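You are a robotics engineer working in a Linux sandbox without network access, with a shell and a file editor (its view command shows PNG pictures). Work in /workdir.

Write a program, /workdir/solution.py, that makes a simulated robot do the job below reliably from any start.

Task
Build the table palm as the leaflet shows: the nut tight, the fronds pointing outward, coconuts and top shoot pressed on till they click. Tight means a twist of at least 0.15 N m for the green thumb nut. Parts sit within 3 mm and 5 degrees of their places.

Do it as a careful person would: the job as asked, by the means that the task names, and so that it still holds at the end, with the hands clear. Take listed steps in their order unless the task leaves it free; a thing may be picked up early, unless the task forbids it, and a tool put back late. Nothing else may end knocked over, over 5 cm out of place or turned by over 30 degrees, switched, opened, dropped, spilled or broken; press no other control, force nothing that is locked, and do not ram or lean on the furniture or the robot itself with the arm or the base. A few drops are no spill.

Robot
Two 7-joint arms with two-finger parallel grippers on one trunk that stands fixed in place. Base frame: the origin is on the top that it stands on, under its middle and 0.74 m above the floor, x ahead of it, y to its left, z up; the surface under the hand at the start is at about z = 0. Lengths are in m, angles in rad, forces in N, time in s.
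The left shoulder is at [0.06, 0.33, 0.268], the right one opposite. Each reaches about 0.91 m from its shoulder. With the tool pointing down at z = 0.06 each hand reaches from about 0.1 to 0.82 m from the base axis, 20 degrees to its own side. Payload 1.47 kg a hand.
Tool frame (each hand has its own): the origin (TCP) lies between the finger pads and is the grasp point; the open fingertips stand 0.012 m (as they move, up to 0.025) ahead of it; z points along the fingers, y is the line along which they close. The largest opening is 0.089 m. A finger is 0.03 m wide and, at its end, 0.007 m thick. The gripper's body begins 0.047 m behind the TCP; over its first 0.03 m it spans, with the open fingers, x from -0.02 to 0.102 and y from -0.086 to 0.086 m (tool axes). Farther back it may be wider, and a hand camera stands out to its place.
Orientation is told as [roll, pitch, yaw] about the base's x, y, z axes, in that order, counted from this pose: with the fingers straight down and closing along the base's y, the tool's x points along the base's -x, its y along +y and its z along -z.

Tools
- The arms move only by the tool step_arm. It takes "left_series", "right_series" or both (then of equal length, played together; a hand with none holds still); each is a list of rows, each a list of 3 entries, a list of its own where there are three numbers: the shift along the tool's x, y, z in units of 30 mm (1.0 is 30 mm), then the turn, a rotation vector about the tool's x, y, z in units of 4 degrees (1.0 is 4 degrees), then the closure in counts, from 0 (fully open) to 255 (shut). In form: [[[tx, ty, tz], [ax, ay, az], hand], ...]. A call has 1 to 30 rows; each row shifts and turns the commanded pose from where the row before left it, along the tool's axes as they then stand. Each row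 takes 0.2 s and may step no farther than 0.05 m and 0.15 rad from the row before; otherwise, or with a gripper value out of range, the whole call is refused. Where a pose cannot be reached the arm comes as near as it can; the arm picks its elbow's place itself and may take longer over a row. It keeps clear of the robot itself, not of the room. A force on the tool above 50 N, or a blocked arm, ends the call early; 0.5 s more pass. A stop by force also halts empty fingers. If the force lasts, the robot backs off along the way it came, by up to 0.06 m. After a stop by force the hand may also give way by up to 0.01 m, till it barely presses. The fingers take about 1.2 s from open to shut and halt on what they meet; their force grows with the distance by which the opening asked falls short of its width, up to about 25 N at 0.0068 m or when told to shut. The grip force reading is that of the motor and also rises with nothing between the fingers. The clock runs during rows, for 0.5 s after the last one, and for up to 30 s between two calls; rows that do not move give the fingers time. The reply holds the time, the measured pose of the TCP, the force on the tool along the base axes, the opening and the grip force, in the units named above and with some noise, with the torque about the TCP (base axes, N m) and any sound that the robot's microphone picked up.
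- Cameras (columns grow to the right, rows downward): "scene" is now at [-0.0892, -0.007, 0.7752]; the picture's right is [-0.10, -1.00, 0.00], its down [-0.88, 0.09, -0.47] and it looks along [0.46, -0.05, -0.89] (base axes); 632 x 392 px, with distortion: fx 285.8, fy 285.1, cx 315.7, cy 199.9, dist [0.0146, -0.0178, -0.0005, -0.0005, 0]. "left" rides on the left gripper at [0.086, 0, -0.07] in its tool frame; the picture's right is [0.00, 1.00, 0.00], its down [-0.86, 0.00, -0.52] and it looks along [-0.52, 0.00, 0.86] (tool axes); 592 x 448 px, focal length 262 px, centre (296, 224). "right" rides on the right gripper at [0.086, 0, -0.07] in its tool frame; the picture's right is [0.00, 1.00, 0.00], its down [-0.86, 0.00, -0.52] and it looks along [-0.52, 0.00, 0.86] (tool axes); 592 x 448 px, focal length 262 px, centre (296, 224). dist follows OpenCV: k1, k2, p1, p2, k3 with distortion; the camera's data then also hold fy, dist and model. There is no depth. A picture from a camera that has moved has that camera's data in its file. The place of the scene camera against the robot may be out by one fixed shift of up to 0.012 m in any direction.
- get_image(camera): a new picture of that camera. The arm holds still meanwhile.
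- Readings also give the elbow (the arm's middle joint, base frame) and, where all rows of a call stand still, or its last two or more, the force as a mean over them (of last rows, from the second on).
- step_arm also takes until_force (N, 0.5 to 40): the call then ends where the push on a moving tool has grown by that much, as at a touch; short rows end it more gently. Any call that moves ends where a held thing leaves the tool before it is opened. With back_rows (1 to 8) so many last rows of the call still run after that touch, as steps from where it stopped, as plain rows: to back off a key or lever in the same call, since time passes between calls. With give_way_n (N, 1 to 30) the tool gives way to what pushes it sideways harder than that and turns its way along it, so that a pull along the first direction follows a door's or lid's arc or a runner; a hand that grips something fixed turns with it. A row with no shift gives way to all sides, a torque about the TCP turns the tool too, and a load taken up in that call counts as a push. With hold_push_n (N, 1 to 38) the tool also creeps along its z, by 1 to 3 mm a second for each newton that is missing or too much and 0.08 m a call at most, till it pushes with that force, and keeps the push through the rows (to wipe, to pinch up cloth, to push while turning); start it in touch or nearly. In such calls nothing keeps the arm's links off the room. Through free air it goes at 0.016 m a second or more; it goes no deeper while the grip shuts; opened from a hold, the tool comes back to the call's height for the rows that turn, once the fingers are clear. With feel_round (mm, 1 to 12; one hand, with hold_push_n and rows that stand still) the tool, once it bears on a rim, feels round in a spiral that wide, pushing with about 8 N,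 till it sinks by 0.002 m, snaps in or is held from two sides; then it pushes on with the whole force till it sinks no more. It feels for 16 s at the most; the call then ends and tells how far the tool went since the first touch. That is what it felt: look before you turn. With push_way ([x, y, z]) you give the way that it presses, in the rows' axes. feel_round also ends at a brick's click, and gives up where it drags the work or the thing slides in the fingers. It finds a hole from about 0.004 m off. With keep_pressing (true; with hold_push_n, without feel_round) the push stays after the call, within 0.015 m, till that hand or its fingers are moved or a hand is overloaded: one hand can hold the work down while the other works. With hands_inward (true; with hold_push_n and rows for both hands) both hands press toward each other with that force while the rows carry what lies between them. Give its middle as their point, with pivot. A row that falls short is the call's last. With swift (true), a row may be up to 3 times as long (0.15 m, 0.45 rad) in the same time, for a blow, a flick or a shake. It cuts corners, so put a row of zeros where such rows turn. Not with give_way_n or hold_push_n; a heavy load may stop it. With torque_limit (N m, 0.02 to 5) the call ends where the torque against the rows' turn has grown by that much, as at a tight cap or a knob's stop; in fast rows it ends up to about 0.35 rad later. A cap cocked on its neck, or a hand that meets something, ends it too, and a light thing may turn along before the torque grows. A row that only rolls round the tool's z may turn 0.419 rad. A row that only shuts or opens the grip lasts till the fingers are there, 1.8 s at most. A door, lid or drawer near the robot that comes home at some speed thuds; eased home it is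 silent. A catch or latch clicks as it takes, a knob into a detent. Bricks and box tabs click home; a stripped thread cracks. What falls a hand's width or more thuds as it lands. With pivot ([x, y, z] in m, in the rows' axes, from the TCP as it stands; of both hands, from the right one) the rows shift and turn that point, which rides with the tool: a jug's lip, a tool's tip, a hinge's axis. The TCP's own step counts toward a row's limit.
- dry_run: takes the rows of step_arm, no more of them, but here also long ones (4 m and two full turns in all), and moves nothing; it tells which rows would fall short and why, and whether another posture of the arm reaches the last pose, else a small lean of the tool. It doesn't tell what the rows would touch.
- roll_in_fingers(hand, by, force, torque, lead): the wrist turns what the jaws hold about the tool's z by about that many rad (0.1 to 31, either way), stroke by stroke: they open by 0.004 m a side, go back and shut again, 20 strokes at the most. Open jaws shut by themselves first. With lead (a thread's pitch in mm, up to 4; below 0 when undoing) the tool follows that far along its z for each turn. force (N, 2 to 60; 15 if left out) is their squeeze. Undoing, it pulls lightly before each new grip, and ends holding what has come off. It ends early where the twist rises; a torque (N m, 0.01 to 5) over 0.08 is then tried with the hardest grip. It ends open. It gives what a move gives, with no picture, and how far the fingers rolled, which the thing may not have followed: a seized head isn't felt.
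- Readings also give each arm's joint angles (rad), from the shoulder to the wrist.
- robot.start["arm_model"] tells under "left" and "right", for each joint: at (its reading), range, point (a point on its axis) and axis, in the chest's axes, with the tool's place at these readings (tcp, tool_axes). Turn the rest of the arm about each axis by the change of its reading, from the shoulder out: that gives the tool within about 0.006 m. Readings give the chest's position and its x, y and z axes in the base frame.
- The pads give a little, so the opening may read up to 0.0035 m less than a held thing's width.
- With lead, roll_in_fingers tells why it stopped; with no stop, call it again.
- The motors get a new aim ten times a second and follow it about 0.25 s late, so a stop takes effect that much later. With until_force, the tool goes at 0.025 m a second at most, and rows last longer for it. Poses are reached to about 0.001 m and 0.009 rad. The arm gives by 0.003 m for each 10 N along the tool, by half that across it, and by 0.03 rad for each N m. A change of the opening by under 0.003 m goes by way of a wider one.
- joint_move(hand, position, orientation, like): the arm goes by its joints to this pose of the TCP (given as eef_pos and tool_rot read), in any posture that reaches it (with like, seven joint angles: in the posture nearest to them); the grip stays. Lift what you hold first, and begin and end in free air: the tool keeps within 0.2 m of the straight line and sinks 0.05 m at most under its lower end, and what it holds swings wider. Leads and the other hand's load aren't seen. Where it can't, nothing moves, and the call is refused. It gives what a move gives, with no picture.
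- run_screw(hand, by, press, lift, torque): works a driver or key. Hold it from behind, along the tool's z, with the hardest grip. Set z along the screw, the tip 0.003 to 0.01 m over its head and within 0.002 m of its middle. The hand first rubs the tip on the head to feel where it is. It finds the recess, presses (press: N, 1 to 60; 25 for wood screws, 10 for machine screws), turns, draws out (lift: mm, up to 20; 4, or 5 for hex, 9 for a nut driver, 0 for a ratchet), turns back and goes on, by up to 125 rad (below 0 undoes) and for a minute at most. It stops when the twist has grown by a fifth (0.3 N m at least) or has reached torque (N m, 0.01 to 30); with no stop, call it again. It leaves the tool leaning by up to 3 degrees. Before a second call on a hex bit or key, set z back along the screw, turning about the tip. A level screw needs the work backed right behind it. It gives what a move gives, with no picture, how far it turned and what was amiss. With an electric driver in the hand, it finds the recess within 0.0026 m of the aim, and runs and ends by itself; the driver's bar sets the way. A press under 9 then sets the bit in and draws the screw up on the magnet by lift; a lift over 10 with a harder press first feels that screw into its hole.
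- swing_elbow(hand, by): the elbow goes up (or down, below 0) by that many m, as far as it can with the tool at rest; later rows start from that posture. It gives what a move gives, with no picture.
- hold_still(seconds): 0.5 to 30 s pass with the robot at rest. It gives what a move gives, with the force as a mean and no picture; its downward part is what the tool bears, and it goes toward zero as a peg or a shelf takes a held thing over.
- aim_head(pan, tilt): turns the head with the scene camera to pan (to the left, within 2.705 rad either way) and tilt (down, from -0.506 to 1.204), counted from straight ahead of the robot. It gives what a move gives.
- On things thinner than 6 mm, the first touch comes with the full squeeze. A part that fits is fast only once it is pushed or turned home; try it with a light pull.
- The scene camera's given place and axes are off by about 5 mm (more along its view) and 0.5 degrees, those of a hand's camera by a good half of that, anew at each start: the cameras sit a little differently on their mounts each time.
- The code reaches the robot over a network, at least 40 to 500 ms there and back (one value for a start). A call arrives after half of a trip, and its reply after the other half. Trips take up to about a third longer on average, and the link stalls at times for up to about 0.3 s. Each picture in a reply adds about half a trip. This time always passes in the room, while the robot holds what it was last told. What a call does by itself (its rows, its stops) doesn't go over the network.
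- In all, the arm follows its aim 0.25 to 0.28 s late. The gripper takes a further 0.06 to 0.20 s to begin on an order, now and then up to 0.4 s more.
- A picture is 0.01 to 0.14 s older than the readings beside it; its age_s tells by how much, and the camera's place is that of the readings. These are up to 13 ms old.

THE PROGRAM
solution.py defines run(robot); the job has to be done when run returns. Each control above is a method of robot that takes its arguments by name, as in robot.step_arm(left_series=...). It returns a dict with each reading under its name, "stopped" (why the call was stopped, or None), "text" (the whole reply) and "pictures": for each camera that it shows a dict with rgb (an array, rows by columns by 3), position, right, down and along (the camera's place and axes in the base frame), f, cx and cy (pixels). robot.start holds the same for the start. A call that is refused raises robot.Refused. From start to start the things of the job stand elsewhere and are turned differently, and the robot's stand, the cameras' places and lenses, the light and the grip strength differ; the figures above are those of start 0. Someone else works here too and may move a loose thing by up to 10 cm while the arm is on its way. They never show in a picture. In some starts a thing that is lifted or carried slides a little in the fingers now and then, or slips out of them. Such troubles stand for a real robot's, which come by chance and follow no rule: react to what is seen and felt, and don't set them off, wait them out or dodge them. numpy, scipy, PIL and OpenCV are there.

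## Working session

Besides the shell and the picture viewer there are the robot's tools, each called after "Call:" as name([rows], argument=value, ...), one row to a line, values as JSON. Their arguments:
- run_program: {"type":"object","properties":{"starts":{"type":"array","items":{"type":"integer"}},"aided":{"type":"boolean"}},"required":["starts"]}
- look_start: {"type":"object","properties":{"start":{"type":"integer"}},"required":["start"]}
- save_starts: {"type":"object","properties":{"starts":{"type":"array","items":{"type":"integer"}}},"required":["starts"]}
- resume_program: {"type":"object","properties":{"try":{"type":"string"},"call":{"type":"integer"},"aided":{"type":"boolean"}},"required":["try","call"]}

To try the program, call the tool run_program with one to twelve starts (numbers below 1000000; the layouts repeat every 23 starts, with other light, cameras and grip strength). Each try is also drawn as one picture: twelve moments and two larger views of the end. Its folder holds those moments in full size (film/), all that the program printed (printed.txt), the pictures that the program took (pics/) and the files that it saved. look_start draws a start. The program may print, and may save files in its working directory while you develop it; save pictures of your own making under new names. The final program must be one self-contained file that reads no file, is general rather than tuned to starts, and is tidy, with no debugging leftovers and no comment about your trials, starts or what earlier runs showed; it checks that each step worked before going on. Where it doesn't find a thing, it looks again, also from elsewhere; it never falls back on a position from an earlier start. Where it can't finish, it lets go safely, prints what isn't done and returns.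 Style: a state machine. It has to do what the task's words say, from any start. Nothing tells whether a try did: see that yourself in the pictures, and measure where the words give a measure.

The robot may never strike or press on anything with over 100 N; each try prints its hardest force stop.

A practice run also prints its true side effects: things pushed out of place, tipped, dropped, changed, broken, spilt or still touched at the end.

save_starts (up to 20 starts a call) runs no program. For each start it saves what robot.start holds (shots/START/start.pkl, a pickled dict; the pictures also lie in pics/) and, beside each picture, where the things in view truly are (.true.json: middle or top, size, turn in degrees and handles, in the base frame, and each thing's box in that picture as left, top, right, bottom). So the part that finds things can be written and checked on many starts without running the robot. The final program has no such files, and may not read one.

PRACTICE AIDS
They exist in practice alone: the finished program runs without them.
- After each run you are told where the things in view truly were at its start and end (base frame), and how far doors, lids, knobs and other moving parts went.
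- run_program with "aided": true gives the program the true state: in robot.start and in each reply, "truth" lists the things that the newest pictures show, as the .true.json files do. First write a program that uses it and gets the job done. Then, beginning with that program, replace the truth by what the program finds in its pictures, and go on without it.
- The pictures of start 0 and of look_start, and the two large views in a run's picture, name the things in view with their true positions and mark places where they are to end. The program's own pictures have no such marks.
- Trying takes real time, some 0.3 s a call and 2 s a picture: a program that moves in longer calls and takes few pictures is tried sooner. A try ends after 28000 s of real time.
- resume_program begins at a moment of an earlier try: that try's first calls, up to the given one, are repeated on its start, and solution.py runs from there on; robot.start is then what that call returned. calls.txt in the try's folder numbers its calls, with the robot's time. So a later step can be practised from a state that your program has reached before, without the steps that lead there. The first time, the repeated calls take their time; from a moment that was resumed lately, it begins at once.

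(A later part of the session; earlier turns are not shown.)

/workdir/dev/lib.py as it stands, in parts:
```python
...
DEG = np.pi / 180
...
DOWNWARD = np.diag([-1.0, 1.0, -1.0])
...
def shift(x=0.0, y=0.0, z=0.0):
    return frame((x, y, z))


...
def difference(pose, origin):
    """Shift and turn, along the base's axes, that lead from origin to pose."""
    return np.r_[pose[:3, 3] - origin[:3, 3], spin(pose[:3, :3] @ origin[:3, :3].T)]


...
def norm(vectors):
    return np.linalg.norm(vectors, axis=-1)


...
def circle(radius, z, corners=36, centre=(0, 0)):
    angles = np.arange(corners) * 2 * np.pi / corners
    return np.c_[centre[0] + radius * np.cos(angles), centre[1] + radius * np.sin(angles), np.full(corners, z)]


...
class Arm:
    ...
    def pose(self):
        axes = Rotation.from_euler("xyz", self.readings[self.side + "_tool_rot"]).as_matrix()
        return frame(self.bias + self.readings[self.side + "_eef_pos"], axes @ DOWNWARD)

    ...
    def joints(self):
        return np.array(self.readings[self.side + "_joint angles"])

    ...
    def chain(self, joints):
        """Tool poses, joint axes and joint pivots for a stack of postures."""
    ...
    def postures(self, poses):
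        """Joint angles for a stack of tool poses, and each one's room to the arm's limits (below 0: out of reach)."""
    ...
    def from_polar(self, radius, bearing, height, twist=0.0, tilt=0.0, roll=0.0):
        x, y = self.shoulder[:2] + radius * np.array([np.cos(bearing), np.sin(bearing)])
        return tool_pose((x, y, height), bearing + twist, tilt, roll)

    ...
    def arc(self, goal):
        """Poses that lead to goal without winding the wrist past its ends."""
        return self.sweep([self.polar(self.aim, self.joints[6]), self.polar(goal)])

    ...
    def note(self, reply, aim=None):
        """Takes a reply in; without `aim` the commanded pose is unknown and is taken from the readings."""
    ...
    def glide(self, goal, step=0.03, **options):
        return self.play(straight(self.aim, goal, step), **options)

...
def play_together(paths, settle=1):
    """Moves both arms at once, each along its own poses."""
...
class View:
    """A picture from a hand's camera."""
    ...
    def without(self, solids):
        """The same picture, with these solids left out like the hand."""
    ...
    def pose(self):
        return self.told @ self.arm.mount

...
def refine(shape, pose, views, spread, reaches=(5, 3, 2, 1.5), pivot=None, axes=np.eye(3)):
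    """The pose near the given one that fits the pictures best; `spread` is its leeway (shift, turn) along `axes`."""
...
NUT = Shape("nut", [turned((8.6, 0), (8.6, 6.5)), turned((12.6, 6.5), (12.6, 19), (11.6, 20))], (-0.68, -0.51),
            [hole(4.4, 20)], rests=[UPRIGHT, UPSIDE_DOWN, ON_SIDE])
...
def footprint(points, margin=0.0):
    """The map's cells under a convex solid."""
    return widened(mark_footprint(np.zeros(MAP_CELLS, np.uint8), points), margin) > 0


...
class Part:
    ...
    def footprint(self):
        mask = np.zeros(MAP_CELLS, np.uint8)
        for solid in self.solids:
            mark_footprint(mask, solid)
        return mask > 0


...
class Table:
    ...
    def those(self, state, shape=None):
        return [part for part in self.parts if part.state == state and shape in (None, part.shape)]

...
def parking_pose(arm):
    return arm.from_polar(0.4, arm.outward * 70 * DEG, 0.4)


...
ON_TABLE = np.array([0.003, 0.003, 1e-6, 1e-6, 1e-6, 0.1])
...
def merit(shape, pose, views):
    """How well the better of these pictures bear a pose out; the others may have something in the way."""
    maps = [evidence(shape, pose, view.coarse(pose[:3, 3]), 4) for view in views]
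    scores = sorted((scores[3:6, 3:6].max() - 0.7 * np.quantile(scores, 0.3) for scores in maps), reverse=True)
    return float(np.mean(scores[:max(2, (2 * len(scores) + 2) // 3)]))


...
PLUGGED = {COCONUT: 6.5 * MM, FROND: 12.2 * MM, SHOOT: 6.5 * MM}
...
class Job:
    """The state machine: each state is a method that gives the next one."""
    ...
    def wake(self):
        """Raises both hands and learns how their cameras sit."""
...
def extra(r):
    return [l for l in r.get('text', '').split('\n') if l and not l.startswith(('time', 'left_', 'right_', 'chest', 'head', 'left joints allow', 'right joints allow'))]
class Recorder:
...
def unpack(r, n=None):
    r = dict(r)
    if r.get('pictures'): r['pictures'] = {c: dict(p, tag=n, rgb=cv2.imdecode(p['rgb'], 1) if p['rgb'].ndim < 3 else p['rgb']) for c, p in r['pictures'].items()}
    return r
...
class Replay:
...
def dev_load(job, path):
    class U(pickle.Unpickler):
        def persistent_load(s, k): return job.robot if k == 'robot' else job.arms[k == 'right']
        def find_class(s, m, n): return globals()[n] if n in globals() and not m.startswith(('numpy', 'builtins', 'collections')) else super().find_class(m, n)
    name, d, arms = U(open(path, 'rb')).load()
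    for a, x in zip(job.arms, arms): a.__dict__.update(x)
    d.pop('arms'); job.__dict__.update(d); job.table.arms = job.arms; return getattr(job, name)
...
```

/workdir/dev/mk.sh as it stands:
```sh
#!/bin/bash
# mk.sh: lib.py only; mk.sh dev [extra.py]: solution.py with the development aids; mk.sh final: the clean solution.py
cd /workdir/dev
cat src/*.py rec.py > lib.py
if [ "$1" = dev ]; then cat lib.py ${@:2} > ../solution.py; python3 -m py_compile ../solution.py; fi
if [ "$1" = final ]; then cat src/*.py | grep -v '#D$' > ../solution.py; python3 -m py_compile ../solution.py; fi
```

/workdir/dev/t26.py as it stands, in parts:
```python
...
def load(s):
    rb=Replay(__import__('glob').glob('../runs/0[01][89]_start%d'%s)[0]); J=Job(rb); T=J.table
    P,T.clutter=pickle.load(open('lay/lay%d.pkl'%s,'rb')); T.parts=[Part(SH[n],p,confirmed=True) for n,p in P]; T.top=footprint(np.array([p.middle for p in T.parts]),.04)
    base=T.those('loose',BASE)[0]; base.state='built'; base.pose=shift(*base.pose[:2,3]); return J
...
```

```bash
cd /workdir/dev; export OMP_NUM_THREADS=1 OPENBLAS_NUM_THREADS=1; python3 - <<'E'
from lib import *
import glob
for f in sorted(glob.glob('lay/lay*.pkl')):
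    P,c=pickle.load(open(f,'rb')); o=[]
    for sg in (1,-1):
        for r,b in ((.4,70),(.5,70),(.5,60)):
            o.append(c[footprint(circle(.12,0,centre=(.06+r*np.cos(b*DEG),sg*(.33+r*np.sin(b*DEG)))))].max())
    ring=max(c[footprint(circle(.1,0,centre=(.06+.42*np.cos(b*DEG),sg*(.33+.42*np.sin(b*DEG)))))].max() for b in range(-70,71,10) for sg in(1,-1))
    print(f[7:9],np.round(o,2),'ring %.2f all %.2f'%(ring,c.max()))
E
cat > exp.py <<'E'

def run(robot):
    robot = Recorder(robot); J = Job(robot); J.wake(); a = J.arms[0]
    play_together({arm: arm.arc(parking_pose(arm)) for arm in J.arms})
    def jm(pose, like=None):
        like = a.postures(pose[None])[0][0] if like is None else np.array(like); t = a.readings['time']; t0 = time.time()
        try:
            r = robot.joint_move(hand=a.side, position=pose[:3, 3].tolist(), orientation=Rotation.from_matrix(pose[:3, :3] @ DOWNWARD).as_euler('xyz').tolist(), like=like.tolist())
        except robot.Refused as e:
            print('refused', e); return
        q0 = a.joints; a.note(r); mid = a.chain(q0 + np.linspace(0, 1, 9)[:, None] * (a.joints - q0))[0][:, :3, 3]
        print('jm %.1fs real %.1f' % (r['time'] - t, time.time() - t0), q0.round(2), '->', a.joints.round(2), 'like', like.round(2), (difference(a.pose, pose) * 1000).round(1), 'minz %.3f' % mid[:, 2].min(), r['stopped'], extra(r))
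    jm(parking_pose(a)); jm(a.from_polar(.4, -40 * DEG, .4, 2.0)); jm(parking_pose(a)); jm(a.from_polar(.4, -70 * DEG, .4)); jm(a.from_polar(.4, 0, .4))
    a.glide(shift(z=.01) @ a.aim, settle=2); print((difference(a.pose, a.aim) * 1000).round(1))
    p = a.from_polar(.4, 0, .4); q = a.postures(p[None])[0][0]
    jm(p, [q[0], q[1], 0, q[3], 3.0, -1.3, 3.0]); jm(p); jm(p, [2.8, -q[1], -2.8, q[3], 0, q[5], 0]); jm(p)
    p = a.from_polar(.58, 0, .36); jm(p); jm(p, [1.4, .6, -1.4, 1.3, .5, 1.5, 0])
    for by in (.2, .2):
        t = a.readings['time']; r = robot.swing_elbow(hand='left', by=by); a.note(r); print('swing', r['time'] - t, a.joints.round(2), (difference(a.pose, p) * 1000).round(1), extra(r))
E
./mk.sh dev exp.py
```

```text
46 [0.   0.   0.   0.03 0.02 0.03] ring 0.16 all 0.27
48 [0.   0.   0.   0.27 0.08 0.04] ring 0.19 all 0.27
49 [0.02 0.02 0.02 0.   0.   0.  ] ring 0.17 all 0.27
50 [0. 0. 0. 0. 0. 0.] ring 0.17 all 0.27
54 [0.   0.   0.   0.03 0.03 0.03] ring 0.25 all 0.27
56 [0.   0.   0.   0.27 0.09 0.04] ring 0.18 all 0.27
60 [0. 0. 0. 0. 0. 0.] ring 0.15 all 0.27
68 [0.   0.   0.   0.03 0.03 0.03] ring 0.17 all 0.27
70 [0.   0.   0.   0.03 0.   0.01] ring 0.13 all 0.27
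74 [0.   0.   0.   0.02 0.   0.  ] ring 0.14 all 0.27
75 [0.   0.   0.   0.02 0.   0.  ] ring 0.16 all 0.27
76 [0.   0.   0.   0.03 0.03 0.03] ring 0.14 all 0.27
78 [0.   0.   0.   0.03 0.03 0.03] ring 0.15 all 0.27
80 [0. 0. 0. 0. 0. 0.] ring 0.16 all 0.27
81 [0.   0.   0.   0.03 0.03 0.04] ring 0.14 all 0.27
82 [0.02 0.   0.01 0.   0.   0.  ] ring 0.18 all 0.27
84 [0.02 0.02 0.02 0.   0.   0.  ] ring 0.16 all 0.27
85 [0.   0.   0.   0.03 0.   0.01] ring 0.14 all 0.27
86 [0.   0.   0.   0.03 0.   0.01] ring 0.21 all 0.27
87 [0.   0.   0.   0.03 0.03 0.03] ring 0.14 all 0.27
88 [0.02 0.02 0.02 0.   0.   0.  ] ring 0.17 all 0.27
89 [0.   0.   0.   0.03 0.02 0.03] ring 0.14 all 0.27
90 [0. 0. 0. 0. 0. 0.] ring 0.24 all 0.27
```

Call:
run_program(starts=[0])

```text
start 0: the program ran to its end; ended at 45 s after 19 calls; force stops 0; side effects: none; picture: runs/021_start0/film.png
truly, at the start (base frame, m): large trunk ring middle [0.396, -0.153, 0.008], turned -84.0 degrees; large trunk ring middle [0.305, -0.171, 0.008], turned -85.0 degrees; medium trunk ring middle [0.375, -0.461, 0.008], turned 152.0 degrees; medium trunk ring middle [0.432, -0.02, 0.008], turned -125.0 degrees; small trunk ring middle [0.217, 0.089, 0.008], turned -163.0 degrees; small trunk ring middle [0.332, -0.263, 0.008], turned -101.0 degrees; coconut collar middle [0.621, -0.314, 0.015], turned 69.0 degrees; palm crown middle [0.195, -0.416, 0.013], turned 34.0 degrees; palm frond middle [0.112, 0.132, 0.022], turned -1.0 degrees; palm frond middle [0.213, 0.299, 0.016], turned -142.0 degrees; palm frond middle [0.136, -0.002, 0.016], turned 93.0 degrees; palm frond middle [0.309, 0.207, 0.029], turned 85.0 degrees; palm frond middle [0.359, 0.203, 0.029], turned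 85.0 degrees; palm frond middle [0.473, 0.296, 0.016], turned 8.0 degrees; small coconut middle [0.39, 0.084, 0.014], turned 152.0 degrees; small coconut middle [0.226, -0.232, 0.014], turned 74.0 degrees
truly, at the end (base frame, m): large trunk ring middle [0.396, -0.153, 0.008], turned -84.0 degrees; large trunk ring middle [0.305, -0.171, 0.008], turned -85.0 degrees; medium trunk ring middle [0.375, -0.461, 0.008], turned 152.0 degrees; medium trunk ring middle [0.432, -0.02, 0.008], turned -125.0 degrees; small trunk ring middle [0.217, 0.089, 0.008], turned -163.0 degrees; small trunk ring middle [0.332, -0.263, 0.008], turned -101.0 degrees; coconut collar middle [0.621, -0.314, 0.015], turned 69.0 degrees; palm crown middle [0.195, -0.416, 0.013], turned 34.0 degrees; palm frond middle [0.112, 0.132, 0.022], turned -1.0 degrees; palm frond middle [0.213, 0.299, 0.016], turned -142.0 degrees; palm frond middle [0.136, -0.002, 0.016], turned 93.0 degrees; palm frond middle [0.309, 0.207, 0.029], turned 85.0 degrees; palm frond middle [0.359, 0.203, 0.029], turned 85.0 degrees; palm frond middle [0.473, 0.296, 0.016], turned 8.0 degrees; small coconut middle [0.39, 0.084, 0.014], turned 152.0 degrees; small coconut middle [0.226, -0.232, 0.014], turned 74.0 degrees
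0.  ] [ 0.1 -0.2  0.1  3.2  3.1 -0.1] minz 0.400 None []
jm 3.3s real 1.8 [-1.18 -0.24 -0.03  1.8  -0.01  1.58  0.01] -> [ 0.65 -0.24  0.04  1.8   0.01  1.58  2.  ] like [ 0.7  -0.24  0.    1.79 -0.    1.58  2.  ] [-0.4 -0.4  0.2 -0.8 -2.9 -0.3] minz 0.400 None []
jm 3.3s real 2.3 [ 0.65 -0.24  0.04  1.8   0.01  1.58  2.  ] -> [-1.19 -0.24 -0.03  1.79 -0.    1.58  0.  ] like [-1.22 -0.24  0.    1.79 -0.    1.58  0.  ] [ 0.  -0.  -0.1 -2.9 -2.1 -0.1] minz 0.400 None []
jm 3.6s real 1.8 [-1.19 -0.24 -0.03  1.79 -0.    1.58  0.  ] -> [ 1.21 -0.23  0.01  1.79  0.    1.59  0.  ] like [ 1.22 -0.24  0.    1.79 -0.    1.58  0.  ] [-0.4 -0.5  0.1  3.8  1.4  4.1] minz 0.400 None []
jm 2.5s real 1.5 [ 1.21 -0.23  0.01  1.79  0.    1.59  0.  ] -> [ 0.01 -0.23 -0.01  1.79 -0.    1.59  0.  ] like [-0.   -0.24  0.    1.79 -0.    1.58  0.  ] [-0.2  0.5  0.5 -0.   4.   3.6] minz 0.400 None []
[ 0.  -0.3 -0.1  0.5  0.  -1. ]
jm 0.9s real 0.5 [ 0.01 -0.22 -0.01  1.75 -0.    1.62  0.  ] -> [ 0.01 -0.23 -0.01  1.79 -0.    1.59  0.  ] like [-0.   -0.24  0.    1.79  3.   -1.3   3.  ] [ 0.  -0.2  0.6  1.   4.   1.6] minz 0.400 None []
jm 1.0s real 0.4 [ 0.01 -0.23 -0.01  1.79 -0.    1.59  0.  ] -> [ 0.01 -0.23 -0.01  1.79 -0.    1.59  0.  ] like [-0.   -0.24  0.    1.79 -0.    1.58  0.  ] [-0.1 -0.2  0.4  1.   4.   1.6] minz 0.400 None []
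jm 4.1s real 2.3 [ 0.01 -0.23 -0.01  1.79 -0.    1.59  0.  ] -> [ 2.62  0.26 -2.71  1.79  0.11  1.59 -0.11] like [ 2.8   0.24 -2.8   1.79  0.    1.58  0.  ] [-0.1 -0.1  0.4 -2.   2.  -1.6] minz 0.303 None []
jm 4.0s real 2.2 [ 2.62  0.26 -2.71  1.79  0.11  1.59 -0.11] -> [ 0.01 -0.24 -0.01  1.8   0.    1.58  0.  ] like [-0.   -0.24  0.    1.79 -0.    1.58  0.  ] [-0.2 -0.3  0.7 -2.  -2.   3.6] minz 0.302 None []
jm 1.9s real 1.4 [ 0.01 -0.24 -0.01  1.8   0.    1.58  0.  ] -> [ 0.    0.41 -0.01  1.12  0.01  1.61  0.  ] like [ 0.    0.41  0.    1.12 -0.    1.61  0.  ] [ 0.2 -0.6  0.3 -4.  -0.   3.6] minz 0.360 None []
jm 2.2s real 1.2 [ 0.    0.41 -0.01  1.12  0.01  1.61  0.  ] -> [ 0.65  0.62 -1.12  1.09  0.56  1.72 -0.29] like [ 1.4  0.6 -1.4  1.3  0.5  1.5  0. ] [-0.2 -0.4  0.6  2.   2.   1.6] minz 0.328 None []
swing 1.3000000000000043 [ 0.48  0.5  -0.76  1.11  0.34  1.65 -0.18] [-0.3 -0.2  0.6  2.   2.   1.6] ['left hand out of reach, approached as far as the arm can: row 1']
swing 1.1999999999999957 [ 0.33  0.45 -0.49  1.12  0.2   1.63 -0.11] [-0.3 -0.1  0.5  2.   2.   1.6] ['left hand out of reach, approached as far as the arm can: row 1']
```

```bash
cd /workdir/dev; export OMP_NUM_THREADS=1 OPENBLAS_NUM_THREADS=1; cat > t36.py <<'E'
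from lib import *
import lib,glob
lib.log=lambda *a:None; lib.dev_show=lambda *a:None
def states(d,kind):
    rb=Replay(d)
    for f in sorted(glob.glob(d+'/ck*.pkl'),key=lambda f:int(f.split('ck')[-1][:-4])):
        n=int(f.split('ck')[-1][:-4]); J=Job(rb); st=dev_load(J,f)
        if st.__name__!=kind: continue
        m=max(i for i in range(n+1) if rb._c[i][0]=='get_image'); last=[c[2] for c in rb._c[:m] if 'left_eef_pos' in c[2]][-1]
        for a in J.arms: a.readings=last
        c=rb._c[m][1]['camera']; yield n,J,View(unpack(rb._c[m][2])['pictures'][c],J.arms[c=='right'])
if __name__=='__main__':
  for d in sorted(glob.glob('/workdir/runs/%s*'%sys.argv[1])):
    o=[]
    for n,J,v in states(d,'enter'):
        top=max([p for p in J.table.those('built') if p.shape not in PLUGGED and p.shape is not NUT],key=lambda p:p.pose[2,3])
        w=v.without(J.part.solids); pose=refine(top.shape,top.pose,[w],ON_TABLE)
        far=max(merit(top.shape,refine(top.shape,shift(*c)@top.pose,[w],ON_TABLE),[w]) for c in circle(.02,0,6))
        o.append('%s>%s %.2f/%.2f/%.2f %.1f'%(J.part.shape.name[:3],top.shape.name[:3],merit(top.shape,top.pose,[w]),merit(top.shape,pose,[w]),far,norm(pose[:2,3]-top.pose[:2,3])*1000))
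    print(d[-2:],' | '.join(o))
E
timeout 550 python3 t36.py 020
```

```text
46 lar>bas 0.46/0.58/0.14 1.7 | lar>lar 0.78/0.92/0.14 1.1 | med>lar 0.73/0.75/0.08 0.5 | med>med 0.65/0.85/0.09 1.9 | sma>med 0.78/0.83/0.25 0.8 | sma>sma 0.61/0.70/0.21 1.9 | col>sma 0.61/0.58/0.30 1.2 | coc>col 0.34/0.34/0.20 1.3 | coc>col 0.45/0.46/0.08 1.3 | coc>col 0.54/0.57/0.10 1.1 | cro>col 0.48/0.47/0.22 1.3 | nut>cro 0.67/0.68/0.05 1.5 | fro>cro 0.60/0.62/0.06 0.2 | fro>cro 0.70/0.68/0.13 1.5 | fro>cro 0.62/0.64/0.18 1.0 | fro>cro 0.38/0.40/0.06 0.1 | fro>cro 0.49/0.50/0.12 0.8 | fro>cro 0.18/0.20/0.10 0.2 | top>cro 0.46/0.44/0.07 0.8
50 lar>bas 0.50/0.51/0.17 0.6 | lar>lar 0.84/0.84/0.18 0.4 | med>lar 0.80/0.88/0.12 1.4 | med>med 0.88/0.91/0.33 1.3 | sma>med 0.68/0.80/0.19 0.7 | sma>sma 0.85/0.86/0.19 0.5 | col>sma 0.91/0.82/0.14 0.8 | coc>col 0.63/0.63/0.09 0.5 | coc>col 0.51/0.51/0.11 1.3 | coc>col 0.34/0.36/0.11 0.4 | cro>col 0.00/0.00/0.16 1.6 | nut>cro 0.59/0.57/0.08 1.1 | fro>cro 0.78/0.74/0.16 1.4 | fro>cro 0.76/0.72/0.09 0.6 | fro>cro 0.48/0.49/0.09 0.8 | fro>cro 0.69/0.66/0.06 1.7 | fro>cro 0.70/0.70/0.06 1.0 | fro>cro 0.26/0.42/0.09 0.9 | fro>cro 0.42/0.40/0.07 0.7 | fro>cro 0.65/0.69/0.08 0.6 | fro>cro 0.35/0.35/0.09 0.7 | fro>cro 0.56/0.57/0.08 0.5 | top>cro 0.54/0.53/0.08 1.1 | fro>cro 0.46/0.46/0.22 1.0 | fro>cro 0.53/0.53/0.10 0.7 | fro>cro 0.51/0.48/0.22 1.2
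60 lar>bas 0.42/0.42/0.07 1.4 | lar>lar 0.90/0.98/0.11 1.6 | med>lar 0.86/0.87/0.09 0.5 | med>med 0.80/0.87/0.13 1.2 | sma>med 0.00/0.00/0.09 0.0 | sma>sma 0.69/0.86/0.23 1.5 | col>sma 0.64/0.73/0.25 1.7 | coc>col 0.62/0.67/0.08 0.4 | coc>col 0.63/0.68/0.14 0.9 | coc>col 0.55/0.52/0.21 1.2 | cro>col 0.58/0.54/0.12 0.9 | nut>cro 0.68/0.67/0.06 0.8 | fro>cro 0.65/0.65/0.09 0.2 | fro>cro 0.61/0.64/0.10 0.2 | fro>cro 0.65/0.66/0.05 0.2 | fro>cro 0.74/0.74/0.06 0.4 | fro>cro 0.49/0.53/0.06 0.6 | fro>cro 0.64/0.67/0.10 0.5
78 lar>bas 0.53/0.61/0.18 1.1 | lar>lar 0.89/0.90/0.16 0.4 | med>lar 0.66/0.80/0.12 1.7 | med>med 0.82/0.83/0.13 0.4 | sma>med 0.68/0.76/0.17 1.8 | sma>sma 0.70/0.75/0.24 0.5 | col>sma 0.78/0.76/0.15 1.0 | coc>col 0.65/0.63/0.08 0.7 | coc>col 0.60/0.57/0.12 1.7 | coc>col 0.52/0.70/0.11 1.3 | cro>col 0.35/0.42/0.17 1.9 | nut>cro 0.61/0.60/0.08 1.3 | fro>cro 0.70/0.71/0.07 0.5 | fro>cro 0.05/0.04/0.08 0.4 | fro>cro 0.04/0.06/0.08 1.0 | fro>cro 0.05/0.07/0.06 0.1 | fro>cro 0.05/0.09/0.11 1.6 | fro>cro 0.06/0.07/0.12 0.2 | fro>cro 0.05/0.07/0.11 0.5 | fro>cro 0.06/0.06/0.13 0.7 | fro>cro 0.07/0.11/0.06 1.1 | fro>cro 0.06/0.07/0.09 0.4 | fro>cro 0.08/0.06/0.16 1.0 | fro>cro 0.09/0.12/0.06 1.0
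```

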